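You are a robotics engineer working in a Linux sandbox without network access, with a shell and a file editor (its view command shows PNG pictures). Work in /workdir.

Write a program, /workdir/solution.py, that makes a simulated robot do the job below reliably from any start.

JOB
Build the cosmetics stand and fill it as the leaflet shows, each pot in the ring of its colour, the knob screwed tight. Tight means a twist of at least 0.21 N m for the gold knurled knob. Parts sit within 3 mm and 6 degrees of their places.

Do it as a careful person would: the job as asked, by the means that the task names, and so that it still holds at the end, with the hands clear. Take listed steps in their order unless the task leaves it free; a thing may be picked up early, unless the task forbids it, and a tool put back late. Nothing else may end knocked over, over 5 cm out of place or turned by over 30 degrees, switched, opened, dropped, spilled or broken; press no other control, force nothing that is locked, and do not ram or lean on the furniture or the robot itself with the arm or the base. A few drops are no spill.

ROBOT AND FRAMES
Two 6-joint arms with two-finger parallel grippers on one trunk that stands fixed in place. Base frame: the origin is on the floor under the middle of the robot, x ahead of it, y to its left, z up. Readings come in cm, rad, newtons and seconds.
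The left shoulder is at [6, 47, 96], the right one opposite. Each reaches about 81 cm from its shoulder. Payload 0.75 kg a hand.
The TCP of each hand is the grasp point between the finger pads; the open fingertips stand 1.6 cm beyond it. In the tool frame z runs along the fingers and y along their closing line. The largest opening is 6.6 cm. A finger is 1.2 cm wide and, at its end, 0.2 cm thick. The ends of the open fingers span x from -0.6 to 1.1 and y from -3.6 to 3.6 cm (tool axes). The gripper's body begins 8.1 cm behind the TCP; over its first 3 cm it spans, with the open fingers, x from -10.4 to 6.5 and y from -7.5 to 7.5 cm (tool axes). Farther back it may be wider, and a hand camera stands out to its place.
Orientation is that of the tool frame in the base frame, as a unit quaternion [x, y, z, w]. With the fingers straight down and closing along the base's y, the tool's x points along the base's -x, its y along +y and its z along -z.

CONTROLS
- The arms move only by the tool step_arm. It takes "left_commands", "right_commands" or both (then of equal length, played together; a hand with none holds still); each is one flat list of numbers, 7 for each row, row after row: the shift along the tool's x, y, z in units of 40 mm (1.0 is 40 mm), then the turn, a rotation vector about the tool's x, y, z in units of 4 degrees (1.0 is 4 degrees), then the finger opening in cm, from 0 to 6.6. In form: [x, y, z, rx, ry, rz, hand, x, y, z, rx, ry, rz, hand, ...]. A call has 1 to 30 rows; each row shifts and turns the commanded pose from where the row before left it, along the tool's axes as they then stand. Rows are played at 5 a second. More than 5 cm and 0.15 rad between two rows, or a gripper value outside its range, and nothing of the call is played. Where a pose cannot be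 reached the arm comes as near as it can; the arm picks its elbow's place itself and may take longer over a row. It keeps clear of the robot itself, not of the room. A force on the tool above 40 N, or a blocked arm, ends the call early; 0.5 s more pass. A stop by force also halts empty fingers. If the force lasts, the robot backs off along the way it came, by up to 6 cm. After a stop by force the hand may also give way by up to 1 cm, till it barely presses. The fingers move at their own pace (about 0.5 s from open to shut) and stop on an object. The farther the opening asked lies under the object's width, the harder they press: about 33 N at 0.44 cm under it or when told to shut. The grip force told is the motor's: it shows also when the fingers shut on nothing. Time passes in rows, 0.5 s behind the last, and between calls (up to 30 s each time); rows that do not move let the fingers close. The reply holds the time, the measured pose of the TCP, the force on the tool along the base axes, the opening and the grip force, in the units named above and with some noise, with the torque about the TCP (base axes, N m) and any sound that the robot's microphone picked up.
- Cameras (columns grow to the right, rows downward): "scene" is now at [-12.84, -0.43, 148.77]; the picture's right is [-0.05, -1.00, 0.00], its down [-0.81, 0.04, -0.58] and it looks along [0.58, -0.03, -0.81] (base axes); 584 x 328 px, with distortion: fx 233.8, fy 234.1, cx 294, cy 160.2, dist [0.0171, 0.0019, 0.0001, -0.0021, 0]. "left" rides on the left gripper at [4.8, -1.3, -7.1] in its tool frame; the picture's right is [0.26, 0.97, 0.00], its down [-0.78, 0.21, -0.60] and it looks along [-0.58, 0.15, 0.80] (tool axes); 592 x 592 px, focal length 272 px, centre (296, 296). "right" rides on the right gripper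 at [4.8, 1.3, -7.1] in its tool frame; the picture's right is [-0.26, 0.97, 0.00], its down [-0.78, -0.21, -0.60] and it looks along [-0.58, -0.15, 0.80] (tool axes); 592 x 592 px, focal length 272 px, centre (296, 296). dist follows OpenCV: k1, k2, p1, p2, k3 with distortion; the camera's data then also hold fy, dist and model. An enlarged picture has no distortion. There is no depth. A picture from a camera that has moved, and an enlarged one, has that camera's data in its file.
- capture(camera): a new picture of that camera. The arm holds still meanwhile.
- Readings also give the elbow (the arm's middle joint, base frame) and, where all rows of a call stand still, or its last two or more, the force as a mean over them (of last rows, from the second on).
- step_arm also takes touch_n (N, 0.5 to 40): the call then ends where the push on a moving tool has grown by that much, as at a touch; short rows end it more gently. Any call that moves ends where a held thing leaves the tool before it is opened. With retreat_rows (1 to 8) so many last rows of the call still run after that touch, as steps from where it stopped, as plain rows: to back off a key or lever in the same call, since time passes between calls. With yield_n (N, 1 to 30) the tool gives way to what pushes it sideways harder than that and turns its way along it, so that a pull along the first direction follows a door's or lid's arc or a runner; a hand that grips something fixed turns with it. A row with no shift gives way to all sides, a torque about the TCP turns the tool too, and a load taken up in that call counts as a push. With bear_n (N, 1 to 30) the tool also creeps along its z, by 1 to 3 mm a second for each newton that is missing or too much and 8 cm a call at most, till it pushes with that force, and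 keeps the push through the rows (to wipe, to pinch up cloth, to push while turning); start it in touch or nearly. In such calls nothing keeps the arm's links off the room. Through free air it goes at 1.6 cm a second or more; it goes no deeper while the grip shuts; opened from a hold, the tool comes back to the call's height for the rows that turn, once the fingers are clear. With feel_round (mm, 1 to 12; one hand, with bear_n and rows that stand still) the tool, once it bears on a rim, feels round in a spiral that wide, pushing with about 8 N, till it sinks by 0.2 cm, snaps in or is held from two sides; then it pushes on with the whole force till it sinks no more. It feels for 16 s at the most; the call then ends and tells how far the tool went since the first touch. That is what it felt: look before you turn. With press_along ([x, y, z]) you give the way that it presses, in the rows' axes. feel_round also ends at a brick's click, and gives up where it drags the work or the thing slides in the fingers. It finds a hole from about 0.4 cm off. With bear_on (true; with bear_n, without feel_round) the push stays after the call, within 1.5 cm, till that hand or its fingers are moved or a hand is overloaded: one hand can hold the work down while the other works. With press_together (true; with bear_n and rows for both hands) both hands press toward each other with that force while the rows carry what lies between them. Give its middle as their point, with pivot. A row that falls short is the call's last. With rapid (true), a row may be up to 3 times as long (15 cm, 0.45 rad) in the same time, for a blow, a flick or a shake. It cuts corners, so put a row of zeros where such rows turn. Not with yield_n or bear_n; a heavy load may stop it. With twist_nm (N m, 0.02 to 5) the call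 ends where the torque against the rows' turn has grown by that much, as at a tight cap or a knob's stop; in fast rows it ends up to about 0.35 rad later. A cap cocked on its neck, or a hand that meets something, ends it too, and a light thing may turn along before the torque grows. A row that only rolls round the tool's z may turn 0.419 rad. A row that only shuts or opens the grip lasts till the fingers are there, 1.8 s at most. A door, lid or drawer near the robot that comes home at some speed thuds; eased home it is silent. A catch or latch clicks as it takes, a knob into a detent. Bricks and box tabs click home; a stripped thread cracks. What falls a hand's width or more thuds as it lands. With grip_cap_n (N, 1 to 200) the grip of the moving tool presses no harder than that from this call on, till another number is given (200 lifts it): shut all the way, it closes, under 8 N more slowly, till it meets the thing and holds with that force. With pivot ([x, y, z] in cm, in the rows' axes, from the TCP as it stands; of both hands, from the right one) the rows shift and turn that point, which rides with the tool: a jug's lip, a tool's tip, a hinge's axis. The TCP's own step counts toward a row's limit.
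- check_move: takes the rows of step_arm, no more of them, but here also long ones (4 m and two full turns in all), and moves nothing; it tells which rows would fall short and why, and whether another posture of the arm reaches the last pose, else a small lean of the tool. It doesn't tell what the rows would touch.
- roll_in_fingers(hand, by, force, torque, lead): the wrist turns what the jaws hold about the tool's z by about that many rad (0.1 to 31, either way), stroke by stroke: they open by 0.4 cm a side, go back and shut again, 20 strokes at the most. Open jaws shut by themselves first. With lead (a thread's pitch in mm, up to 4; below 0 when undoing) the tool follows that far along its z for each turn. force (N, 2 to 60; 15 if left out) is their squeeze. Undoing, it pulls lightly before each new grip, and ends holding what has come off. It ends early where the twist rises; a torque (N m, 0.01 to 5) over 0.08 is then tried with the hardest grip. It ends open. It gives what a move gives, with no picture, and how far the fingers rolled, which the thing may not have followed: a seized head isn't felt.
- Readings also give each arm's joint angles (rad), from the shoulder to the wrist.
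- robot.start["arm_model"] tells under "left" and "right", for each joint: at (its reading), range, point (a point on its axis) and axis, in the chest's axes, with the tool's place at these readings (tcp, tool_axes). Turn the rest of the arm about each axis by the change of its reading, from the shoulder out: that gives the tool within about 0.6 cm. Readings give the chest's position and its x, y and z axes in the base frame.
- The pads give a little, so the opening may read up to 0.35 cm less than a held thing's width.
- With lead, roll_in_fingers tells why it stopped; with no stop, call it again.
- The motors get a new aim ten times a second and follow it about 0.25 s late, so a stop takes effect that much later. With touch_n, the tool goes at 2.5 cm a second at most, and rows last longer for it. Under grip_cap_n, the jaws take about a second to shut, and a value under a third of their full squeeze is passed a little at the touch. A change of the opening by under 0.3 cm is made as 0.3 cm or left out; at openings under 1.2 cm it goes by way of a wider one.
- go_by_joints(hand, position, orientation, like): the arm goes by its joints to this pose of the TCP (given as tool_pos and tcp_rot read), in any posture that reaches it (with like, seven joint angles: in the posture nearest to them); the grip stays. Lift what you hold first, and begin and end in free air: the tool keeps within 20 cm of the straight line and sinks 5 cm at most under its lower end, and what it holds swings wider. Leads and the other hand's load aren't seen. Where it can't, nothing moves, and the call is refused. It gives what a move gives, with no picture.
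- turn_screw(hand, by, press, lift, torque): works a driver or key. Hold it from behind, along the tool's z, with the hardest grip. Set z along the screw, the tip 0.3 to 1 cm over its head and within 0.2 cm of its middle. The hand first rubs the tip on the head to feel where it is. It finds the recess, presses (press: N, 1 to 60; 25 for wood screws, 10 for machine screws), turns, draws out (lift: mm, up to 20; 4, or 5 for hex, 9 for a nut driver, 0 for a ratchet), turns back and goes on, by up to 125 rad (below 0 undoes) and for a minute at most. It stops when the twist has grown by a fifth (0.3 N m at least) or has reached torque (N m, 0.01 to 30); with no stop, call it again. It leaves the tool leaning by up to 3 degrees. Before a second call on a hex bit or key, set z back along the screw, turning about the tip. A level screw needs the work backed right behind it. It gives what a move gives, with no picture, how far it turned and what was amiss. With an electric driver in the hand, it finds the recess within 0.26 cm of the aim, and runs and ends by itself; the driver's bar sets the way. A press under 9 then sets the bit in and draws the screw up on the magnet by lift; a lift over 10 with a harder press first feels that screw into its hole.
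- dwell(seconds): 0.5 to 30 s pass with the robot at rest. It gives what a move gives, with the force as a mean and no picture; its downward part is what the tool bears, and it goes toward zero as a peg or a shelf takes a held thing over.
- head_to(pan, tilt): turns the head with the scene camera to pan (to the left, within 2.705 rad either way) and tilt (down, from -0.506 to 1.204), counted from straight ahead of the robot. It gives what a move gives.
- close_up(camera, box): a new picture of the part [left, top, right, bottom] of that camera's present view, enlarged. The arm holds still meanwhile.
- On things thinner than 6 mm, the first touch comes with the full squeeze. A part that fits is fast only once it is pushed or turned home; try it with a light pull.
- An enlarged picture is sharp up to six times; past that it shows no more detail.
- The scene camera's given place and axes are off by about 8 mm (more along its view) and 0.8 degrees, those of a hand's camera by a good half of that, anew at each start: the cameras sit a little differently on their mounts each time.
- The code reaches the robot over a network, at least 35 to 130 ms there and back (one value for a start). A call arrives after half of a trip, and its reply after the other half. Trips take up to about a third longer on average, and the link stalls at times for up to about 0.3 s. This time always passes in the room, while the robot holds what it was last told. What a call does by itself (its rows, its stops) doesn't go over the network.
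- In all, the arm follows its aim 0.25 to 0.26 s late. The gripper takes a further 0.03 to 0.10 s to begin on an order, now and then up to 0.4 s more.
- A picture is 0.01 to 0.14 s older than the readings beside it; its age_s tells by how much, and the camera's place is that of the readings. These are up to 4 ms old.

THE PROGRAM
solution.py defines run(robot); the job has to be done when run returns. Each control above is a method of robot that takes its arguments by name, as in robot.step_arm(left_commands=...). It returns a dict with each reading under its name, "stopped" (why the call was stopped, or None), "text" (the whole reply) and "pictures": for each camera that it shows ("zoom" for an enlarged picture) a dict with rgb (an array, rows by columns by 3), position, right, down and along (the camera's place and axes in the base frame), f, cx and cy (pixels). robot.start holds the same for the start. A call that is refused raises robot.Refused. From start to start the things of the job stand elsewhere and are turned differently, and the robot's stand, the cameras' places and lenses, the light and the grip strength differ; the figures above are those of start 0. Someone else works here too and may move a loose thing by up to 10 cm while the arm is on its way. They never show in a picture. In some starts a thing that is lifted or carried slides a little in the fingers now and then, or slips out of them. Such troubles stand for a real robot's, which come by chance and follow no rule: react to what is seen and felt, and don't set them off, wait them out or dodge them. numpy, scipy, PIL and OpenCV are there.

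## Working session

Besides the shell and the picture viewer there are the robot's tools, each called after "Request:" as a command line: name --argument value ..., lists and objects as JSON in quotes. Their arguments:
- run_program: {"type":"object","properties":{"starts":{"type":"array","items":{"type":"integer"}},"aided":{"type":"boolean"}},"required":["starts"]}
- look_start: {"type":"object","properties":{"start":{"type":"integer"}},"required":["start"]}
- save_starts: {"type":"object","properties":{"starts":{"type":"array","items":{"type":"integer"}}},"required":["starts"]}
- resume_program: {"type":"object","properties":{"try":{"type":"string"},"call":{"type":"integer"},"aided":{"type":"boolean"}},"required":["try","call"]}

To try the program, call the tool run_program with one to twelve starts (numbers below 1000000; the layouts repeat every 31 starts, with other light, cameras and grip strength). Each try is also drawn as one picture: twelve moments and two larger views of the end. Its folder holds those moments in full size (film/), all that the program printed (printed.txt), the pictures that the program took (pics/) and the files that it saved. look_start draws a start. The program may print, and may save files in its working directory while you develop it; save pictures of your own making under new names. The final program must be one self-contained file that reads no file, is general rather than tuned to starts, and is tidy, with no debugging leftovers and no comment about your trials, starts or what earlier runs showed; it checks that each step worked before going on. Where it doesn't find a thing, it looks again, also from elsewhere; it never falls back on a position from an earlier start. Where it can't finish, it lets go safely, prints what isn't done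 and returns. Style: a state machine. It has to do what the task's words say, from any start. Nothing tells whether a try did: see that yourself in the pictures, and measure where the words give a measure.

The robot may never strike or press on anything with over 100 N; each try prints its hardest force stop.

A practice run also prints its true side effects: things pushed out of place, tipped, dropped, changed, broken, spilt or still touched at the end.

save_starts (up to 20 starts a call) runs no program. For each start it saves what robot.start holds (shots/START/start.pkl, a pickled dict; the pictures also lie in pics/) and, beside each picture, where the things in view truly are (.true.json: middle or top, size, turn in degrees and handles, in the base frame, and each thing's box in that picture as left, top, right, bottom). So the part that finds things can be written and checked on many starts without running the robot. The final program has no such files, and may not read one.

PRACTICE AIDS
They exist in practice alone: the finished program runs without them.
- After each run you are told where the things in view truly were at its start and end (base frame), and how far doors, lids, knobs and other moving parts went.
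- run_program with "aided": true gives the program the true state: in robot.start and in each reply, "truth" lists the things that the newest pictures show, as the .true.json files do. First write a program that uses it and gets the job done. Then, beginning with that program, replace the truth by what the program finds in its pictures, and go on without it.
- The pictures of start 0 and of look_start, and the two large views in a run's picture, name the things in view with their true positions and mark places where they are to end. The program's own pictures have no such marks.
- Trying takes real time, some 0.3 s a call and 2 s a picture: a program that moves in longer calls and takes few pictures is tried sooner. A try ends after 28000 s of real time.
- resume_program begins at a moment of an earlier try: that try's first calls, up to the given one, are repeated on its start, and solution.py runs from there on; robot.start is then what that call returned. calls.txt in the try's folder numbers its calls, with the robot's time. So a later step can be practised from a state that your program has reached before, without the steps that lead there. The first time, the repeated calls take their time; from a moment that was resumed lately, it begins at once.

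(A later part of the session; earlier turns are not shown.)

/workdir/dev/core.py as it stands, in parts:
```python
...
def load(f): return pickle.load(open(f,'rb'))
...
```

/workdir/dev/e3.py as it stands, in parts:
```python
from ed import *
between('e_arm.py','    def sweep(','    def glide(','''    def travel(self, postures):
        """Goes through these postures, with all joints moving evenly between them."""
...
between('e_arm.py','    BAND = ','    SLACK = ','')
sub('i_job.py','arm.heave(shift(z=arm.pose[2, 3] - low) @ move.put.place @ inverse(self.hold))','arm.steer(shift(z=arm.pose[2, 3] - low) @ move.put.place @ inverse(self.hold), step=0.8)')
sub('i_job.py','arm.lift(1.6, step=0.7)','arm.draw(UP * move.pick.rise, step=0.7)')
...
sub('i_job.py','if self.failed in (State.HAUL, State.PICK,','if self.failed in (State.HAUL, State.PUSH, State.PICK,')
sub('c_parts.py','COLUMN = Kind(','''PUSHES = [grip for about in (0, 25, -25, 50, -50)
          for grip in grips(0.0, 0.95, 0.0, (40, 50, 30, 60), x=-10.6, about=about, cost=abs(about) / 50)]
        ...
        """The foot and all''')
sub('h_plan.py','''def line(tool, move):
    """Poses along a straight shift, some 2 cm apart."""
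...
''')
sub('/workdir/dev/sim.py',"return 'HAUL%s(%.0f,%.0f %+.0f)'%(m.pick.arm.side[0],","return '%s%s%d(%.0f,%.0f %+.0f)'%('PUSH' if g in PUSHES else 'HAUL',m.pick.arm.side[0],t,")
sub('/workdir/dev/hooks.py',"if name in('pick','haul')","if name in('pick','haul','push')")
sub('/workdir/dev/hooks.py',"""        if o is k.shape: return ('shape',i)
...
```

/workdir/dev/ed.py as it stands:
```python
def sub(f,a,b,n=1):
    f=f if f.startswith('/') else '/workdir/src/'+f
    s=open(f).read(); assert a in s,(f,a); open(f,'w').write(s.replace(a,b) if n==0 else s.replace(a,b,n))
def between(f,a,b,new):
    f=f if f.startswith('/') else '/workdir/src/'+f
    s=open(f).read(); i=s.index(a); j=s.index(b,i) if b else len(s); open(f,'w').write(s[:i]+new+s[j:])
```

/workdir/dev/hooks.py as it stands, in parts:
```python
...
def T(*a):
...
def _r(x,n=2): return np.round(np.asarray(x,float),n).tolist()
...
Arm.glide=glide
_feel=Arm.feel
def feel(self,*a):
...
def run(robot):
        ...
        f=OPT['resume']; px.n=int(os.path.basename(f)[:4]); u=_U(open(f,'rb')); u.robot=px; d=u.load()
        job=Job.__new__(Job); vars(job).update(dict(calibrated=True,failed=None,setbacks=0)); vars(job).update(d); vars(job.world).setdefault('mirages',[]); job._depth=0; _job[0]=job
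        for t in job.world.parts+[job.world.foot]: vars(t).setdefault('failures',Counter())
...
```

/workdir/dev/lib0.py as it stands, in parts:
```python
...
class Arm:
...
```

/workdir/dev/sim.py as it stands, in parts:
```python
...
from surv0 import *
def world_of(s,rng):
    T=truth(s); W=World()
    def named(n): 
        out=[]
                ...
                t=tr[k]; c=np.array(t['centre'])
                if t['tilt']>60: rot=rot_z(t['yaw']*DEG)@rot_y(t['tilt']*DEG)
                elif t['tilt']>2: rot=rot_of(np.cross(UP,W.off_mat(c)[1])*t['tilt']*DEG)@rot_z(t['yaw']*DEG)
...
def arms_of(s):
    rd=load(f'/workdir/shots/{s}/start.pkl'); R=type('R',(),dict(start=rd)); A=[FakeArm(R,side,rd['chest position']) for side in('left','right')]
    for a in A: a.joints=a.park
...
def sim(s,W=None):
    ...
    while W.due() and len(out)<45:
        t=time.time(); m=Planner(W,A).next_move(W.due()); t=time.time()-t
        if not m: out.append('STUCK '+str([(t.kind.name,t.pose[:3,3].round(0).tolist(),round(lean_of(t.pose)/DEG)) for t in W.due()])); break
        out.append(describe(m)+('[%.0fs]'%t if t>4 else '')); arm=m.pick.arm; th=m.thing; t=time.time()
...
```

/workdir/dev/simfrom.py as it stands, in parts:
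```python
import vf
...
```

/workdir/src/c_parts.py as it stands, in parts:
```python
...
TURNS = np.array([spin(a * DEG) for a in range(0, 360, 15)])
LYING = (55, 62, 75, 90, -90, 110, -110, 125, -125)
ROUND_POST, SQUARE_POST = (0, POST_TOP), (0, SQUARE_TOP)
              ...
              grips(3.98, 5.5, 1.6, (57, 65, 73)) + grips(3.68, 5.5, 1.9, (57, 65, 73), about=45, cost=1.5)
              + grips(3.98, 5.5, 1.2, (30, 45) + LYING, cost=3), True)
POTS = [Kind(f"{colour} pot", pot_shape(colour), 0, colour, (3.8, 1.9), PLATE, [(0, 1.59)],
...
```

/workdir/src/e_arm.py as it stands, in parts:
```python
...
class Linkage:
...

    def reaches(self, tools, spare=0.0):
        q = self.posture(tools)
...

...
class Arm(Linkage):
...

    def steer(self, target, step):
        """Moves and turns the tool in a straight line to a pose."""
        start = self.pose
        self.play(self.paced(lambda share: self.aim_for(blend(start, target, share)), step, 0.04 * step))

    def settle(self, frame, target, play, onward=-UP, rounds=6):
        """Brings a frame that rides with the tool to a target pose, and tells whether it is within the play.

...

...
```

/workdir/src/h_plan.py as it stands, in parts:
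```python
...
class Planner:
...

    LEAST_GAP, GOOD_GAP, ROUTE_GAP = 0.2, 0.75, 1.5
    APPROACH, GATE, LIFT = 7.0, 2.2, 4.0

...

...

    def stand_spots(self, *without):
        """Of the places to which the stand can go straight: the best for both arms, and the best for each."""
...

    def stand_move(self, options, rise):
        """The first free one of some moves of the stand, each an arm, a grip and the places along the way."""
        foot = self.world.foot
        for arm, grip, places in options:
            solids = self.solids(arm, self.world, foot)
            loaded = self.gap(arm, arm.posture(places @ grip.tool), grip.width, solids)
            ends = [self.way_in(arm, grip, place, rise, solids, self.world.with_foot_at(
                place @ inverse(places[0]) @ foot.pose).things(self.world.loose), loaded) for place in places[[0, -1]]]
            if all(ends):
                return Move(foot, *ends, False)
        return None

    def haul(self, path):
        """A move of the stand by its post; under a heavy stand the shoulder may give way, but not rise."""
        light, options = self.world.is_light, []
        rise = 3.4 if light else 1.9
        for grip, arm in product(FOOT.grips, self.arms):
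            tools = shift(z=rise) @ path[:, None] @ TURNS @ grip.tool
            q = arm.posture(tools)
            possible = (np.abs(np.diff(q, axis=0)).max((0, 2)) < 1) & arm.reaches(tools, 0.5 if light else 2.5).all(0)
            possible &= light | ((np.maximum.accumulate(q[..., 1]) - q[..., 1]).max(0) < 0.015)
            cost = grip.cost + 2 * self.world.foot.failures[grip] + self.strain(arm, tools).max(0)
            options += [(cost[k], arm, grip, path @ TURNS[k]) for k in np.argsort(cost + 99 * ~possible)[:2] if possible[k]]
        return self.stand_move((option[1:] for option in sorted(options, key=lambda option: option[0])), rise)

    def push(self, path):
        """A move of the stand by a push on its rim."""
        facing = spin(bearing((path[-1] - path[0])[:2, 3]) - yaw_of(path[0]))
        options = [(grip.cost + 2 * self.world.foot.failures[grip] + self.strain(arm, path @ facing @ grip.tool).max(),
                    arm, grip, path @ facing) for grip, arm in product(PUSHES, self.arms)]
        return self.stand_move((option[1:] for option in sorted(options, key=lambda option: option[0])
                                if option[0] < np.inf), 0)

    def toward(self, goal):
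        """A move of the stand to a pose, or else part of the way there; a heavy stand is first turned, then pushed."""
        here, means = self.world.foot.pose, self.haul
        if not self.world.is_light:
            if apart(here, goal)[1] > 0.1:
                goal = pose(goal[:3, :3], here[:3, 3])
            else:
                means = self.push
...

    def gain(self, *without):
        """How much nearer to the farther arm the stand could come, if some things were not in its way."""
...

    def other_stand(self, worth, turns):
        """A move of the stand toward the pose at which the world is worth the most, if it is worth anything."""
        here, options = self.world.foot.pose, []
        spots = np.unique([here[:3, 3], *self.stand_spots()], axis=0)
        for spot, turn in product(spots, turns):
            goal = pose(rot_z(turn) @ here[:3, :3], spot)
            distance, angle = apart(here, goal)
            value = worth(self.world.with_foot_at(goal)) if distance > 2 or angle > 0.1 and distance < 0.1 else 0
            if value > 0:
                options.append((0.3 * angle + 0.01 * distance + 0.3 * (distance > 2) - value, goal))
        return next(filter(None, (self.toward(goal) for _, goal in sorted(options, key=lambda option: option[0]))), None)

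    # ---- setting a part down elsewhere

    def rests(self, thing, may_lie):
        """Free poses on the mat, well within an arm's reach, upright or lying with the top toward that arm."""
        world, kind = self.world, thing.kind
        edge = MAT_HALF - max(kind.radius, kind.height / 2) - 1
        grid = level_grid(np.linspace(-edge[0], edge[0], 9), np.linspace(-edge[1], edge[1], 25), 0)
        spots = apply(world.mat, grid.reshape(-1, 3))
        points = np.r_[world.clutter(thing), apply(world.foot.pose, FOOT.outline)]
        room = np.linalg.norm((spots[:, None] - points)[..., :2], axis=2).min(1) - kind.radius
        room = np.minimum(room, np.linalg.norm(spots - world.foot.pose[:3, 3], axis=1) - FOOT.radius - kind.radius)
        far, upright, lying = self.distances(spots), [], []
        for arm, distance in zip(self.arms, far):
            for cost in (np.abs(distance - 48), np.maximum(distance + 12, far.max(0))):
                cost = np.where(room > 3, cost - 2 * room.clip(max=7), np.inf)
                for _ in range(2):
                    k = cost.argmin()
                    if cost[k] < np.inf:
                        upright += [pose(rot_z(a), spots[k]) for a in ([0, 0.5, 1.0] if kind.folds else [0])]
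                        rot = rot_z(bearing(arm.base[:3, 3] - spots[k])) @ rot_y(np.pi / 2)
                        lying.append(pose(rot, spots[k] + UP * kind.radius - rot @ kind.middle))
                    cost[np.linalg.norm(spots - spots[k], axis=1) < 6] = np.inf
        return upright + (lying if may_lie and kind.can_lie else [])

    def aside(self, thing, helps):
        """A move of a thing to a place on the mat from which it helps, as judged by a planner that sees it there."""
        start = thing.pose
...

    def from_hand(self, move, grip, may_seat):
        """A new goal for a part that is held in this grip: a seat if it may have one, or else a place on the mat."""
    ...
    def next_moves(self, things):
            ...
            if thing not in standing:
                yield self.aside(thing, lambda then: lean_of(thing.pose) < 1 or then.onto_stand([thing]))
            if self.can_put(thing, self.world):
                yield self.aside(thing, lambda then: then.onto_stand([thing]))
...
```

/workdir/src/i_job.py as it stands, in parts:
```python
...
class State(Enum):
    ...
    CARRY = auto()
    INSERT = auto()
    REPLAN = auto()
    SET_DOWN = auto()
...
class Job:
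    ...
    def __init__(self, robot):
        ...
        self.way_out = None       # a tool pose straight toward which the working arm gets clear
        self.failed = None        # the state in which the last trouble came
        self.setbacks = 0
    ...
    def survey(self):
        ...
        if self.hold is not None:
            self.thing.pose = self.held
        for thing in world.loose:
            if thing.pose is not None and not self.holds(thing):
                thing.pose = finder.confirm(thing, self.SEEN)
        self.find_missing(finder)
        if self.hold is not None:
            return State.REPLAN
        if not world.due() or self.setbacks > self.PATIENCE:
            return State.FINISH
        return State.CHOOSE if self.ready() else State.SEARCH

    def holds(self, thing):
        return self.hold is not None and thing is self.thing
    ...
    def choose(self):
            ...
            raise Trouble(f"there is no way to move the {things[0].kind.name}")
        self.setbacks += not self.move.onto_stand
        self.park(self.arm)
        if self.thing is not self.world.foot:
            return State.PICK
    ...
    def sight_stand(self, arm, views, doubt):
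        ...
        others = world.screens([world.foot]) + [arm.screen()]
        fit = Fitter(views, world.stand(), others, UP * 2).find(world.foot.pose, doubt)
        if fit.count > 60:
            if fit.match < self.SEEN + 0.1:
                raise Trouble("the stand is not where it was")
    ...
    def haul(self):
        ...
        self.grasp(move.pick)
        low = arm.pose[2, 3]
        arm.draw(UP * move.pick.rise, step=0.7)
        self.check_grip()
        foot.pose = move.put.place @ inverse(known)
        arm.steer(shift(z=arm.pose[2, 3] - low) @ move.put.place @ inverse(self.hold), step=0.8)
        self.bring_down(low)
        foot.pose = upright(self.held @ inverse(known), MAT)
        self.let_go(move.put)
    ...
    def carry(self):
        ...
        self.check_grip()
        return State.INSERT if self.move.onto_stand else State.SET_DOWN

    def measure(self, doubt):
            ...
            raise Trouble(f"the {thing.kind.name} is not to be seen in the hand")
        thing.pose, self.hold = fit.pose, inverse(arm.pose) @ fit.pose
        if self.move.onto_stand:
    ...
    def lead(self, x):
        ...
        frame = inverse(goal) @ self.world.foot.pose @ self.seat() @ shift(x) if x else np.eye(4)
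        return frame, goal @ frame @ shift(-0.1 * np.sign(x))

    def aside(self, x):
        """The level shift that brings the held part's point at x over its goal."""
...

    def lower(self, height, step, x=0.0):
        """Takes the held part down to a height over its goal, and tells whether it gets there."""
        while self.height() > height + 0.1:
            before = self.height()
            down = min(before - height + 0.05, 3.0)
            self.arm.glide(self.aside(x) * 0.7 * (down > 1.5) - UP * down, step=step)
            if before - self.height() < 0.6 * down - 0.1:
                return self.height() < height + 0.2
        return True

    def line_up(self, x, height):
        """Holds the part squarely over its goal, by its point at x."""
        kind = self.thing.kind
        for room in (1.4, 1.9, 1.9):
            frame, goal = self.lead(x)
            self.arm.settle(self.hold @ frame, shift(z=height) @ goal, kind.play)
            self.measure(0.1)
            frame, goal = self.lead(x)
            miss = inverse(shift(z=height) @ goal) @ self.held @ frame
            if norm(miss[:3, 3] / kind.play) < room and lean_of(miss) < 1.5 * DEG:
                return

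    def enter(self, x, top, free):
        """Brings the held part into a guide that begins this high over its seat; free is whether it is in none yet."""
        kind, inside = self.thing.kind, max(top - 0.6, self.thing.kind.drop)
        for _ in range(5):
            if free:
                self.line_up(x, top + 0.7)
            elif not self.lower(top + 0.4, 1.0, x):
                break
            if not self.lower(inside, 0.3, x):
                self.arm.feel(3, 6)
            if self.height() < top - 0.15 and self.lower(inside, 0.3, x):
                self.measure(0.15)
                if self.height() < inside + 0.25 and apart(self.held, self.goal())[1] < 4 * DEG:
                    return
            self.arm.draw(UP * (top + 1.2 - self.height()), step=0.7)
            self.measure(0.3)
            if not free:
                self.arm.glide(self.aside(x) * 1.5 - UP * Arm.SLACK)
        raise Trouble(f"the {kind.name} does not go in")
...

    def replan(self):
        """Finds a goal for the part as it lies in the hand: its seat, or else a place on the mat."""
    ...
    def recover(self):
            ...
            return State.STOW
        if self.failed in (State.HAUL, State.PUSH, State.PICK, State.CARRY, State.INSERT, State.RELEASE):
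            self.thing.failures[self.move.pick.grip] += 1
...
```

```bash
cd /workdir; cat > dev/e4.py <<'E'
from ed import *
# ---- arm
sub('e_arm.py','''    def reaches(self, tools, spare=0.0):''','''    def arc(self, start, end, share):
        """A tool pose on the way between two, with the wrist on a smooth curve round the waist's axis."""
        (xa, ya, za), (xb, yb, zb) = self.wrist(start), self.wrist(end)
        flat, rot = complex(xa, ya) ** (1 - share) * complex(xb, yb) ** share, blend(start, end, share)[:3, :3]
        return pose(rot, apply(self.base, (flat.real, flat.imag, za + share * (zb - za))) + rot[:, 2] * self.HAND)

    def reaches(self, tools, spare=0.0):''')
between('e_arm.py','    def steer(','    def settle(','''    def steer(self, target, step):
        """Moves and turns the tool along an arc to a pose."""
        start = self.pose
        self.play(self.paced(lambda share: self.aim_for(self.arc(start, target, share)), step, 0.05 * step))

''')
# ---- planner
between('h_plan.py','    def stand_spots(','    def stand_move(','''    def room(self, spots, *without):
        """How much room the stand would have all round at these places."""
        return np.linalg.norm((spots[:, None] - self.world.clutter(*without))[..., :2], axis=2).min(1) - FOOT.radius

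    def stand_spots(self, *without):
        """Of the places to which the stand can go straight: the best for both arms, and the best for each."""
        here, world = self.world.foot.pose[:3, 3], self.world
        grid = level_grid(np.arange(-9, 7.6, 1.5), np.arange(-30, 30.1, 1.5), 0).reshape(-1, 3)
        spots = np.r_[[here], apply(world.mat, grid)]
        points = (world.clutter(*without) - here)[:, :2]
        ways = (spots - here)[:, None, :2]
        along = ((points * ways).sum(2) / ((ways ** 2).sum(2) + 1e-9)).clip(0, 1)
        gaps = np.linalg.norm(points - along[..., None] * ways, axis=2)
        spots = spots[(gaps > np.minimum(FOOT.radius + 1.5, np.linalg.norm(points, axis=1) - 0.05)).all(1)]
        far = self.distances(spots)
        toll = 0.05 * np.linalg.norm(spots - here, axis=1) - self.room(spots, *without).clip(max=self.STAND_GAP)
        return [spots[np.argmin(cost + toll)] for cost in (far.max(0).clip(56), *np.abs(far - 48.5))]

    def roomy_spot(self):
        """A place close to the stand's own at which it has room all round, and stays well on the mat."""
        moves = level_grid(np.arange(-1.2, 1.3, 0.6), np.arange(-1.2, 1.3, 0.6), 0).reshape(-1, 3)
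        spots = self.world.foot.pose[:3, 3] + moves
        over_edge = np.array([self.world.off_mat(spot)[0] + 6 for spot in spots]).clip(0)
        return spots[np.argmin(0.4 * np.linalg.norm(moves, axis=1) + over_edge - self.room(spots).clip(max=self.STAND_GAP))]

''')
between('h_plan.py','    def stand_move(','    def gain(','''    def stand_move(self, options, rise):
        """The first free one of some moves of the stand, each an arm, a grip and the places along the way."""
        foot = self.world.foot
        for arm, grip, places in options:
            room, solids = self.room(places[:, :3, 3]), self.solids(arm, self.world, foot)
            if room.min() > min(1.2, room[0] - 0.1):
                loaded = self.gap(arm, arm.posture(places @ grip.tool), grip.width, solids)
                ends = [self.way_in(arm, grip, place, rise, solids, self.world.with_foot_at(
                    place @ inverse(places[0]) @ foot.pose).things(self.world.loose), loaded) for place in places[[0, -1]]]
                if all(ends):
                    return Move(foot, *ends, False)
        return None

    def haul(self, goal):
        """A move of the stand by its post; a heavy stand is carried by the waist and the wrist alone."""
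        light, ends, options = self.world.is_light, np.array([self.world.foot.pose, goal]), []
        rise, spare = (3.4, 0.5) if light else (1.9, 2.5)
        turns = np.array([spin(a * DEG) for a in range(0, 360, 4)])
        for grip, arm in product(FOOT.grips, self.arms):
            tools = shift(z=rise) @ ends[:, None] @ turns @ grip.tool
            stretch = 0.0 if light else np.ptp(np.linalg.norm(arm.wrist(tools), axis=-1), axis=0)
            cost = grip.cost + 2 * self.world.foot.failures[grip] + self.strain(arm, tools).max(0) + 2 * stretch
            cost[(stretch > 0.6) | ~arm.reaches(tools, spare).all(0)] = np.inf
            for k in np.argsort(cost)[:3]:
                if cost[k] < np.inf:
                    path = np.array([arm.arc(*tools[:, k], share) for share in np.linspace(0, 1, 11)])
                    if arm.reaches(path, 0.5).all() and np.abs(np.diff(arm.posture(path), axis=0)).max() < 0.8:
                        options.append((cost[k], arm, grip, shift(z=-rise) @ path @ inverse(grip.tool)))
        return self.stand_move((option[1:] for option in sorted(options, key=lambda option: option[0])), rise)

    def push(self, goal):
        """A move of the stand by a push on its rim."""
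        here = self.world.foot.pose
        way = (goal - here)[:3, 3]
        path = line(here @ spin(bearing(way) - yaw_of(here)), way)
        options = [(grip.cost + 2 * self.world.foot.failures[grip] + self.strain(arm, path @ grip.tool).max(),
                    arm, grip, path) for grip, arm in product(PUSHES, self.arms)]
        return self.stand_move((option[1:] for option in sorted(options, key=lambda option: option[0])
                                if option[0] < np.inf), 0)

    def toward(self, goal):
        """A move of the stand to a pose, or else part of the way there; a heavy stand is first turned, then pushed."""
        here = self.world.foot.pose
        goals = [blend(here, goal, share) for share in (1, 0.8, 0.65, 0.5, 0.4, 0.3)]
        if self.world.is_light:
            moves = map(self.haul, goals)
        elif apart(here, goal)[1] > 0.1:
            moves = (self.haul(pose(goal[:3, :3], spot)) for goal, spot in product(goals, (self.roomy_spot(), here[:3, 3])))
        else:
            moves = map(self.push, goals)
        return next(filter(None, moves), None)

''')
between('h_plan.py','    def other_stand(','    # ---- setting a part down','''    def other_stand(self, worth, turns):
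        """A move of the stand toward the pose at which the world is worth the most, if it is worth anything."""
        here, options = self.world.foot.pose, []
        goals = [(spot, turn, 0.3) for spot in np.unique(self.stand_spots(), axis=0) for turn in turns
                 if norm(spot - here[:3, 3]) > 2]
        for spot, turn, toll in [(self.roomy_spot(), turn, 0.0) for turn in turns if turn] + goals:
            goal = pose(rot_z(turn) @ here[:3, :3], spot)
            value = worth(self.world.with_foot_at(goal))
            if value > 0:
                options.append((0.3 * abs(turn) + 0.01 * apart(here, goal)[0] + toll - value, goal))
        return next(filter(None, (self.toward(goal) for _, goal in sorted(options, key=lambda option: option[0]))), None)

''')
sub('h_plan.py','LEAST_GAP, GOOD_GAP, ROUTE_GAP = 0.2, 0.75, 1.5','LEAST_GAP, GOOD_GAP, ROUTE_GAP, STAND_GAP = 0.2, 0.75, 1.5, 3.0')
between('h_plan.py','    def rests(','    def aside(','''    def rests(self, thing, may_lie):
        """Free poses on the mat, well within an arm's reach: upright, or lying with the top not toward that arm."""
        world, kind = self.world, thing.kind
        size = max(kind.radius, kind.height / 2 * may_lie)
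        edge = MAT_HALF - max(kind.radius, kind.height / 2) - 1
        grid = level_grid(np.linspace(-edge[0], edge[0], 9), np.linspace(-edge[1], edge[1], 25), 0)
        spots = apply(world.mat, grid.reshape(-1, 3))
        room = np.linalg.norm((spots[:, None] - world.clutter(thing))[..., :2], axis=2).min(1)
        room = np.minimum(room, np.linalg.norm(spots - world.foot.pose[:3, 3], axis=1) - FOOT.radius) - size
        far, upright, lying = self.distances(spots), [], []
        for arm, distance in zip(self.arms, far):
            for cost in (np.abs(distance - 48), np.maximum(distance + 12, far.max(0)), np.abs(distance - 38)):
                cost = np.where(room > 2.5, cost - 2 * room.clip(max=7), np.inf)
                for _ in range(2):
                    k = cost.argmin()
                    if cost[k] < np.inf:
                        upright += [pose(rot_z(a), spots[k]) for a in ([0, 0.5, 1.0] if kind.folds else [0])]
                        for a in bearing(spots[k] - arm.base[:3, 3]) + np.array([0, 1.3, -1.3]):
                            rot = rot_z(a) @ rot_y(np.pi / 2)
                            lying.append(pose(rot, spots[k] + UP * kind.radius - rot @ UP * kind.height / 2))
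                    cost[np.linalg.norm(spots - spots[k], axis=1) < 6] = np.inf
        return upright + (lying if may_lie and kind.can_lie else [])

''')
between('h_plan.py','    def aside(','    def from_hand(','''    def aside(self, thing, helps, may_lie=True):
        """A move of a thing to a place on the mat from which it helps, as judged by a planner that sees it there."""
        start = thing.pose
        for rest in self.rests(thing, may_lie and lean_of(thing.pose) > 1):
            move = self.move(thing, lambda arm, grip: self.visit(self.world, arm, thing, grip, rest, self.LIFT), False)
            if move:
                thing.pose = rest
                helped = helps(Planner(self.world, self.arms))
                thing.pose = start
                if helped:
                    return move
        return None

    def stand_up(self, thing):
        return self.aside(thing, lambda then: then.can_pick(thing), False)

''')
sub('h_plan.py','''                yield self.aside(thing, lambda then: lean_of(thing.pose) < 1 or then.onto_stand([thing]))
''','''                yield self.stand_up(thing)
                yield self.aside(thing, lambda then: then.onto_stand([thing]) or then.stand_up(thing))
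''')
sub('c_parts.py','LYING = (55, 62, 75, 90, -90, 110, -110, 125, -125)','LYING = (55, 45, 62, -45, -55, 75, 90, -90, 110, -110, 125, -125)')
sub('c_parts.py','grips(3.98, 5.5, 1.2, (30, 45) + LYING, cost=3)','grips(3.98, 5.5, 1.2, (30,) + LYING, cost=3)')
# ---- job
sub('i_job.py','    INSERT = auto()\n','    LINE_UP = auto()\n    INSERT = auto()\n')
sub('i_job.py','''        self.failed = None        #''','''        self.guide = 0            # the number of the guide that the held part enters next
        self.attempts = 0         # how often it has stuck
        self.failed = None        #''')
sub('i_job.py','''        fit = Fitter(views, world.stand(), others, UP * 2).find(world.foot.pose, doubt)
        if fit.count > 60:
            if fit.match < self.SEEN + 0.1:''','''        fitter = Fitter(views, world.stand(), others, UP * 2)
        fit = fitter.find(world.foot.pose, doubt)
        if fit.count > 60:
            if fit.match < Finder.SURE:
                fit = best_of([fit, fitter.find(world.foot.pose, np.maximum(doubt, spread(0.8, 0.3, 1.2, 5)), 5)])
            if fit.match < self.SEEN + 0.1:''')
sub('i_job.py','''        return State.INSERT if self.move.onto_stand else State.SET_DOWN''','''        return State.LINE_UP if self.move.onto_stand else State.SET_DOWN''')
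sub('i_job.py','''        self.setbacks += not self.move.onto_stand
''','''        self.setbacks += not self.move.onto_stand
        self.attempts = 0
''')
between('i_job.py','        thing.pose = self.held\n        for wide in','        thing.pose, self.hold = fit.pose','''        thing.pose = self.held
        fit = self.sight(arm, views, thing, spread(doubt, doubt, 12 * doubt))
        if fit.match < Finder.SURE:
            for x, z, turn in product((-0.8, 0, 0.8), (-0.8, 0, 0.8, 1.6), (-0.25, 0, 0.25)):
                thing.pose = arm.pose @ shift(x, 0, z + 0.8) @ pose(rot_y(turn)) @ shift(z=-0.8) @ self.hold
                other = self.sight(arm, views, thing, spread(0.25, 0.25, 4))
                if other.match > fit.match + 0.05 and other.count > 0.5 * fit.count:
                    fit = other
        thing.pose = self.held
        if fit.match < self.SEEN:
            raise Trouble(f"the {thing.kind.name} is not to be seen in the hand")
''')
sub('i_job.py','''        return frame, goal @ frame @ shift(-0.1 * np.sign(x))''','''        return frame, goal @ frame @ shift(-np.sign(x) * (0.1 + self.guide * (0.15 + 0.1 * self.attempts)))''')
between('i_job.py','    def lower(','    def replan(','''    def lower(self, height, step, x=0.0):
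        """Takes the held part down to a height over its goal, and tells whether it gets there."""
        lag = 0.0
        while self.height() > height + 0.1 and lag < 0.75:
            before = self.height()
            down = min(before - height + 0.05, 3.0)
            self.arm.glide(self.aside(x) * 0.7 * (down > 1.5) - UP * down, step=step)
            lag += 0.95 * down - (before - self.height())
        return self.height() < height + 0.2

    def line_up(self):
        """Holds the part squarely over its first guide, unless it has come to lie otherwise in the hand."""
        kind, self.guide = self.thing.kind, 0
        x, over = kind.mouths[0][0], shift(z=kind.depth + 0.7)
        self.measure(0.3)
        for room in (1.4, 1.9, 1.9):
            distance, angle = apart(self.hold, inverse(self.move.put.grip.tool))
            if distance > 0.6 or angle > 5 * DEG:
                return State.REPLAN
            frame, goal = self.lead(x)
            self.arm.settle(self.hold @ frame, over @ goal, kind.play)
            self.measure(0.1)
            frame, goal = self.lead(x)
            miss = inverse(over @ goal) @ self.held @ frame
            if norm(miss[:3, 3] / kind.play) < room and lean_of(miss) < 1.5 * DEG:
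                break
        return State.INSERT

    def enter(self, x, top):
        """Lowers the held part into a guide that begins this high over its seat, and tells whether it is seen in it."""
        inside = max(top - 0.6, self.thing.kind.drop)
        if self.guide and not self.lower(top + 0.4, 1.0, x):
            return False
        if not self.lower(inside, 0.3, x):
            self.arm.feel(3, 4)
            if self.height() > top - 0.15 or not self.lower(inside, 0.3, x):
                return False
        self.measure(0.15)
        return self.height() < inside + 0.25 and apart(self.held, self.goal())[1] < 4 * DEG

    def insert(self):
        """Takes the part through its next guide; where it sticks, it is raised for another attempt."""
        kind = self.thing.kind
        x, mouth = kind.mouths[self.guide]
        if self.enter(x, mouth - kind.level):
            if self.guide + 1 < len(kind.mouths):
                self.guide += 1
                return State.INSERT
            if self.lower(kind.drop + 0.5, 1.0, x) and self.lower(kind.drop, 0.3, x):
                return State.SCREW if kind is KNOB else State.RELEASE
        self.attempts += 1
        if self.attempts % 4 == 0:
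            raise Trouble(f"the {kind.name} does not go in")
        self.arm.draw(UP * max(mouth - kind.level + 1.2 - self.height(), 1.0), step=0.7)
        self.check_grip()
        if not self.guide:
            return State.LINE_UP
        self.measure(0.3)
        self.arm.glide(self.aside(x) * 1.5 - UP * Arm.SLACK)
        return State.INSERT

''')
sub('i_job.py','State.CARRY, State.INSERT, State.RELEASE):','State.CARRY, State.LINE_UP, State.INSERT, State.RELEASE):')
sub('i_job.py','''        arm.steer(shift(z=arm.pose[2, 3] - low) @ move.put.place @ inverse(self.hold), step=0.8)
''','''        target = shift(z=arm.pose[2, 3] - low) @ move.put.place @ inverse(self.hold)
        arm.steer(target, step=0.8)
''')
sub('i_job.py','''        target = shift(z=arm.pose[2, 3] - low) @ move.put.place @ inverse(self.hold)
        arm.steer(target, step=0.8)
''','''        arm.steer(shift(*(arm.pose - gripped)[:3, 3]) @ move.put.place @ inverse(self.hold), step=0.8)
''')
sub('i_job.py','        low = arm.pose[2, 3]\n','        gripped = arm.pose\n')
sub('i_job.py','        self.bring_down(low)\n','        self.bring_down(gripped[2, 3])\n')
sub('/workdir/dev/hooks.py','''_feel=Arm.feel''','''_steer=Arm.steer
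def steer(self,t,**k):
    a=self.joints
    try: _steer(self,t,**k)
    finally: T('   steer c%d'%self.robot.n,'miss',_r((self.pose-t)[:3,3]),_r(vector_of((inverse(t)@self.pose)[:3,:3])/DEG,1),'dq',_r(self.joints-a,3),'F',_r(self.robot.last[self.side+'_wrist_force'],0))
Arm.steer=steer
_feel=Arm.feel''')
sub('/workdir/dev/hooks.py','dict(calibrated=True,failed=None,setbacks=0)','dict(calibrated=True,failed=None,setbacks=0,guide=0,attempts=0)')
E
cd dev; python3 e4.py; cd ..; (python3 dev/simfrom.py 037_start2 0342; python3 dev/simfrom.py 037_start4 0735; python3 dev/simfrom.py 037_start3 0319) 2>&1 | tail -20
```

```text
                                  ~~~~~~~~~~~~~~~^^^^^^^^
  File "/workdir/src/h_plan.py", line 318, in next_moves
    yield from sorted(self.onto_stand(things), key=lambda move: move.cost)
                      ~~~~~~~~~~~~~~~^^^^^^^^
  File "/workdir/src/h_plan.py", line 138, in onto_stand
    moves.append(cheapest(self.move(thing, put, True) for thing in alike))
                 ~~~~~~~~^^^^^^^^^^^^^^^^^^^^^^^^^^^^^^^^^^^^^^^^^^^^^^^^
  File "/workdir/src/h_plan.py", line 43, in cheapest
    return min(filter(None, options), key=lambda option: option.cost, default=None)
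  File "/workdir/src/h_plan.py", line 138, in <genexpr>
    moves.append(cheapest(self.move(thing, put, True) for thing in alike))
                          ~~~~~~~~~^^^^^^^^^^^^^^^^^^
  File "/workdir/src/h_plan.py", line 125, in move
    pick = self.pick(arm, thing, grip)
  File "/workdir/src/h_plan.py", line 107, in pick
    local = inverse(self.world.foot.pose) @ thing.pose
            ~~~~~~~~~~~~~~~~~~~~~~~~~~~~~~^~~~~~~~~~~~
ValueError: matmul: Input operand 1 does not have enough dimensions (has 0, gufunc core with signature (n?,k),(k,m?)->(n?,m?) requires 1)
0 6s(route 0) 8 ASIDE-lip:r90/6.2 lip:r62/8.0 spa:r35/0.5 dis:l28/4.2 was:l20/3.6 PUSHr40(37,9 +0) ASIDE-kno:l42/3.3 kno:l0/0.4
0 13s(route 1) 17 div:r40/2.1 div:r40/2.3 HAULr30(38,3 +98) div:r32/2.3 ASIDE-lip:r35/1.1 HAULl15(38,3 +60) div:r40/2.4 tra:l35/4.5 lip:r35/0.3 lip:r35/1.1 lip:r35/1.3 lip:r25/4.3 spa:l35/1.2 dis:l20/4.0 was:l20/3.6 PUSHr40(35,7 +0) kno:l0/0.9
```

```bash
cd /workdir; python3 - <<'E'
import sys; sys.path.insert(0,'dev')
from ed import *
sub('/workdir/dev/sim.py',"t=time.time(); m=Planner(W,A).next_move(W.due()); t=time.time()-t","ready=[t for t in W.due() if t.pose is not None]\n        if not ready: out.append('UNKNOWN '+W.due()[0].kind.name); break\n        t=time.time(); m=Planner(W,A).next_move(ready); t=time.time()-t")
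sub('/workdir/dev/sim.py',"for t in W.due()])); break","for t in ready])); break")
sub('/workdir/dev/sim.py',"if t['tilt']>60: rot=rot_z(t['yaw']*DEG)@","if t['tilt']>60: rot=rot_z(t['yaw']*DEG+flip)@")
sub('/workdir/dev/sim.py',"def world_of(s,rng):\n","def world_of(s,rng):\n    flip=s//100*np.pi/2; s%=100\n")
sub('/workdir/dev/sim.py',"rd=load(f'/workdir/shots/{s}/start.pkl')","rd=load(f'/workdir/shots/{s%100}/start.pkl')")
E
python3 dev/simfrom.py 037_start2 0342; (python3 dev/sim.py 0 2 4 6 8 10 12 14 16 18 > /tmp/s0.txt 2>&1 &  python3 dev/sim.py 1 3 5 7 9 11 13 15 17 19 > /tmp/s1.txt 2>&1; wait); sort -n /tmp/s0.txt /tmp/s1.txt
```

```text
0 0s(route 0) 1 UNKNOWN green pot
0 21s(route 2) 25 col:r65/3.8 yel:r30/0.1 HAULl45(42,-2 +0) pur:r30/1.7 blu:r30/1.8 HAULr30(42,-3 -60)[4s] gre:r30/2.9 div:r32/2.0 div:r32/3.9 ASIDE-lip:r25/0.4 HAULr30(42,-3 +97) HAULr30(42,-3 +30) div:r32/1.9 div:r40/2.1 tra:l35/4.4 lip:r35/0.7 lip:r35/1.1 lip:r35/1.5 lip:r35/3.4 spa:r35/0.8 dis:l28/4.5 was:l30/4.7 PUSHl40(44,-14 +0) ASIDE-kno:r30/2.5 kno:r0/0.5
1 21s(route 1) 25 col:l57/2.8 HAULl30(37,0 +0) yel:r30/0.9 gre:r30/1.7 blu:r30/1.8 HAULr30(37,1 -30) pur:r42/4.5 HAULr30(37,1 +30) div:r40/1.8 div:r40/2.1 HAULr30(37,1 -120) HAULr30(37,1 -30) div:r40/2.2 ASIDE-lip:l45/4.5 div:r32/2.1 tra:l35/3.9 lip:l35/0.1 lip:r35/0.6 lip:l35/0.6 lip:l35/1.9 spa:l35/1.3 dis:l20/4.1 was:l20/3.6 PUSHr40(37,8 +0) kno:l0/1.0
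2 25s(route 2) 26 HAULl30(43,1 +0) col:l57/2.4 yel:l30/1.5 HAULl30(37,-0 +0) blu:r30/1.8 pur:r30/1.8 ASIDE-gre:r42/3.7 HAULr30(37,-0 -60)[6s] gre:r30/2.2 div:r40/1.8 div:r32/2.1 HAULl30(37,-0 +120) div:r32/3.0 HAULl30(37,-0 -30) div:r32/2.1 tra:l35/3.8 lip:r35/0.7 lip:r35/1.2 lip:r35/1.5 lip:r75/9.8 spa:l35/1.2 dis:l28/4.1 was:l20/3.5 PUSHl40(37,-11 +0) ASIDE-kno:r42/3.1 kno:r0/0.3
3 27s(route 2) 24 HAULl30(36,1 +0) col:r57/2.4 blu:r30/1.5 pur:r30/2.1 yel:r42/2.5 HAULl15(36,2 -60)[9s] gre:r30/2.3 div:r40/2.0 div:r40/2.3 HAULr30(36,2 +120) HAULl30(36,3 +30) div:r32/2.3 ASIDE-lip:r25/1.8 div:r32/2.4 tra:l35/4.5 lip:l35/0.2 lip:r35/1.0 lip:r35/1.1 lip:r25/4.1 spa:l35/1.2 dis:l20/4.1 was:l10/3.4 PUSHr40(35,7 +0) kno:l0/0.5
4 24s(route 1) 25 HAULl30(40,3 +0) col:l57/2.5 yel:r30/1.9 HAULr30(37,-0 +0) pur:r30/1.7 blu:r30/1.8 HAULr15(37,-1 -60)[6s] gre:r30/2.1 div:r40/1.9 div:r32/2.1 HAULl30(37,-1 +120) div:r32/3.0 HAULl30(37,-1 -30) div:r32/2.1 tra:l35/4.0 lip:r35/0.7 lip:r25/0.8 lip:r35/1.2 lip:r55/8.6 spa:r35/1.0 dis:l28/4.1 was:l20/3.6 PUSHl40(39,-11 +0) ASIDE-kno:r42/3.1 kno:r0/0.4
5 20s(route 1) 25 col:l57/2.7 yel:r30/0.1 ASIDE-kno:l0/0.5 HAULl30(42,-1 +0) pur:r30/1.7 blu:r30/3.0 HAULr30(42,-1 -60)[5s] gre:r30/3.3 div:r32/1.8 div:r40/2.1 HAULr30(42,-1 +97) div:r32/1.7 HAULl30(42,-1 +30) div:r40/2.4 tra:l35/4.4 lip:r35/0.5 lip:r35/1.1 lip:r35/1.5 lip:r35/3.8 spa:r35/0.3 dis:l28/4.2 was:l20/4.0 PUSHl40(44,-17 +0) ASIDE-kno:l0/1.0 kno:r0/1.1
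6 19s(route 2) 24 HAULl30(37,-2 +0) col:l57/2.6 yel:r30/1.1 blu:r30/1.6 pur:r30/1.9 ASIDE-gre:r52/3.5 gre:l30/1.7 div:r40/1.9 div:r40/2.1 HAULr30(37,-2 -150) div:r40/2.0 div:r32/2.2 tra:l35/3.8 lip:r35/0.8 lip:r35/1.2 lip:r35/1.5 ASIDE-lip:r90/6.2 lip:r62/8.0 spa:l35/1.1 dis:l28/4.1 was:l20/3.7 PUSHl40(39,-11 +0) ASIDE-kno:r42/3.1 kno:r0/0.4
7 29s(route 1) 24 HAULr30(37,-1 +0) col:l57/2.5 blu:r30/1.8 yel:l30/1.8 pur:r30/1.8 HAULr30(37,-1 -60)[9s] gre:r30/2.1 div:r40/2.1 div:r32/2.3 HAULl30(37,-1 +97) div:r32/2.2 HAULl30(37,-1 +30) div:r40/2.7 tra:l35/4.5 lip:r35/1.0 lip:r35/1.2 lip:r35/1.6 lip:r35/2.2 spa:l35/1.2 dis:l28/4.2 was:l20/3.5 PUSHl40(35,-8 +0) ASIDE-kno:r30/2.3 kno:r0/0.4
8 19s(route 2) 26 HAULl45(52,-0 +0) col:l57/2.8 yel:r30/3.1 HAULr45(47,-0 +0) blu:r30/0.3 gre:r30/1.8 HAULr45(47,-0 -90)[4s] pur:r30/2.2 div:r40/1.6 div:r40/1.7 HAULr45(47,-0 +90) div:r40/1.9 HAULl45(47,-0 +90) div:r50/3.9 tra:l35/5.3 lip:r35/0.2 lip:r35/0.6 lip:r35/1.1 lip:l45/2.3 spa:l45/1.6 dis:l28/4.8 was:l30/4.9 PUSHl40(48,-16 +0) PUSHl40(49,-20 +0) ASIDE-kno:l30/2.2 kno:r0/1.4
9 19s(route 2) 25 HAULl30(41,8 +0) col:l57/2.6 pur:r30/1.8 ASIDE-spa:l25/1.3 HAULl30(35,0 +0) gre:r30/1.8 yel:l30/1.8 blu:r30/1.9 div:r40/2.2 div:r32/2.5 HAULr45(35,0 -150) div:r40/2.1 div:r32/4.2 tra:l35/3.8 lip:l35/0.4 lip:r25/0.8 lip:r90/6.1 ASIDE-lip:r90/6.2 ASIDE-lip:r55/5.3 lip:l35/1.1 spa:l35/1.2 dis:l20/4.0 was:l20/3.6 PUSHr40(36,9 +0) kno:l0/0.4
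10 25s(route 2) 30 HAULl45(52,-0 +0) col:l57/2.8 yel:r30/2.8 HAULr45(47,-0 +0) blu:r30/1.7 ASIDE-gre:r30/6.7 HAULr45(47,-0 -90)[4s] gre:r30/2.0 ASIDE-lip:r25/0.5 ASIDE-pur:r90/5.1 pur:r62/4.8 div:r40/1.6 div:r32/1.8 HAULr45(47,-0 +90) div:r40/1.9 HAULl45(47,-0 +90) div:r50/3.9 tra:l35/5.0 lip:r35/0.6 lip:r35/0.6 lip:r35/1.1 HAULl45(47,-0 -60) lip:r35/2.0 spa:l45/1.7 dis:l28/4.8 was:l30/4.9 PUSHl40(48,-16 +0) PUSHl40(49,-20 +0) ASIDE-kno:l30/2.2 kno:r0/1.4
11 25s(route 2) 28 HAULl45(47,1 +0) col:l57/3.9 ASIDE-kno:l0/0.5 HAULl30(42,1 +0) blu:r30/1.3 yel:r30/1.4 gre:r20/2.8 HAULl30(42,1 -60) pur:r30/3.3 div:r32/1.8 div:r40/2.2 HAULl30(42,1 +98) div:r32/3.1 ASIDE-lip:r25/0.5 HAULr30(42,1 +60) div:r32/2.0 tra:l28/4.0 lip:r35/0.9 lip:r35/1.0 lip:r35/1.1 HAULr30(42,1 -60) lip:r35/1.7 spa:l35/1.0 dis:l28/4.1 was:l20/3.8 PUSHl40(44,-17 +0) ASIDE-kno:r52/4.2 kno:r0/0.2
12 25s(route 2) 27 HAULl30(42,-1 +0) col:l57/2.3 yel:r30/1.3 ASIDE-kno:l0/0.5 HAULr30(37,-1 +0) blu:r30/1.7 gre:r30/2.0 HAULr30(37,-1 -60)[7s] pur:r30/2.3 div:r32/2.1 div:r32/2.3 HAULl30(37,-1 +120) div:r40/3.8 ASIDE-lip:r45/4.4 HAULr30(37,-1 -30) div:r32/2.1 tra:l35/3.8 lip:l35/0.3 lip:r25/0.9 lip:r35/1.1 lip:r35/3.4 spa:r35/0.5 dis:l28/4.1 was:l20/3.5 PUSHl40(39,-11 +0) ASIDE-kno:r42/3.1 kno:r0/0.3
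13 6s(route 1) 12 HAULl30(46,3 +0) col:l57/2.5 yel:l30/1.7 gre:l42/2.0 HAULl30(43,1 +0) pur:r30/0.6 blu:r30/1.7 div:r40/1.7 div:r40/1.8 HAULl30(43,1 -97) div:r40/2.2 STUCK [('divider', [60.0, -3.0, 75.0], 0)]
14 18s(route 1) 24 col:l57/2.4 HAULl30(38,-1 +0) gre:r30/1.7 pur:r30/1.8 blu:r42/2.1 HAULr30(38,-1 -60) yel:r30/1.8 div:r40/1.9 div:r32/2.1 HAULl30(38,-2 +97) div:r32/2.1 HAULr30(38,-2 +30) div:r32/3.2 tra:l28/4.0 lip:r35/1.0 lip:r35/1.2 lip:r35/1.6 lip:r35/2.1 spa:l35/1.0 dis:l28/4.1 was:l20/3.8 PUSHl30(39,-12 +0) ASIDE-kno:r30/2.4 kno:r0/0.3
15 27s(route 0) 8 HAULl30(37,5 +0) col:r57/4.5 yel:l30/1.1 HAULr30(35,1 +0) pur:r30/1.8 HAULl30(35,1 -30)[8s] gre:r30/3.5 STUCK [('blue pot', [21.0, -18.0, 76.0], 89)]
16 26s(route 1) 24 col:l57/2.4 HAULl30(39,-1 +0) yel:l30/0.6 gre:r30/1.8 pur:r30/3.7 HAULr30(40,-2 -60)[7s] blu:r30/2.3 div:r40/1.9 div:r32/2.1 HAULr30(40,-2 +97) div:r32/2.0 HAULr30(40,-2 +30) div:r40/2.4 tra:l35/4.4 lip:r35/1.1 lip:r35/1.1 lip:r35/1.6 lip:r35/2.4 spa:l35/0.4 dis:l28/4.1 was:l20/3.9 PUSHl40(39,-11 +0) ASIDE-kno:r30/2.2 kno:r0/0.3
17 17s(route 1) 23 HAULr45(42,-2 +0) col:l57/2.4 gre:r30/1.6 pur:r30/1.7 yel:l30/2.0 blu:r30/2.2 div:r40/1.8 div:r32/2.0 HAULl45(42,-3 -97) div:r32/1.9 HAULr30(42,-3 -30) div:r40/2.7 tra:l28/4.0 lip:r35/1.0 lip:r35/1.1 lip:r35/1.6 lip:r35/2.3 spa:l35/1.1 dis:l28/4.6 was:l30/4.7 PUSHl40(44,-14 +0) ASIDE-kno:r30/2.5 kno:r0/0.5
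18 22s(route 2) 26 HAULl30(47,1 +0) col:l57/2.6 yel:r30/0.8 HAULl30(41,1 +0) pur:r30/1.6 blu:r30/1.7 HAULr30(41,1 -60)[5s] gre:r30/3.3 div:r32/1.8 div:r32/2.9 HAULr30(41,1 +97) div:r32/3.1 ASIDE-lip:r55/4.6 HAULr30(41,1 +30) div:r40/2.5 tra:l35/4.4 lip:r35/0.1 lip:l35/1.0 lip:r35/1.1 lip:r35/3.8 spa:l35/0.5 dis:l28/4.1 was:l20/3.8 PUSHl40(42,-14 +0) ASIDE-kno:r42/3.3 kno:r0/0.3
19 12s(route 1) 12 HAULl30(39,0 +0) col:l57/2.4 gre:r30/1.7 blu:r30/1.9 yel:l30/2.0 HAULl30(39,1 -60) pur:r20/3.3 div:r40/1.9 div:r32/2.1 HAULr30(39,1 +97) div:r32/2.3 STUCK [('divider', [55.0, -8.0, 75.0], 0)]
```

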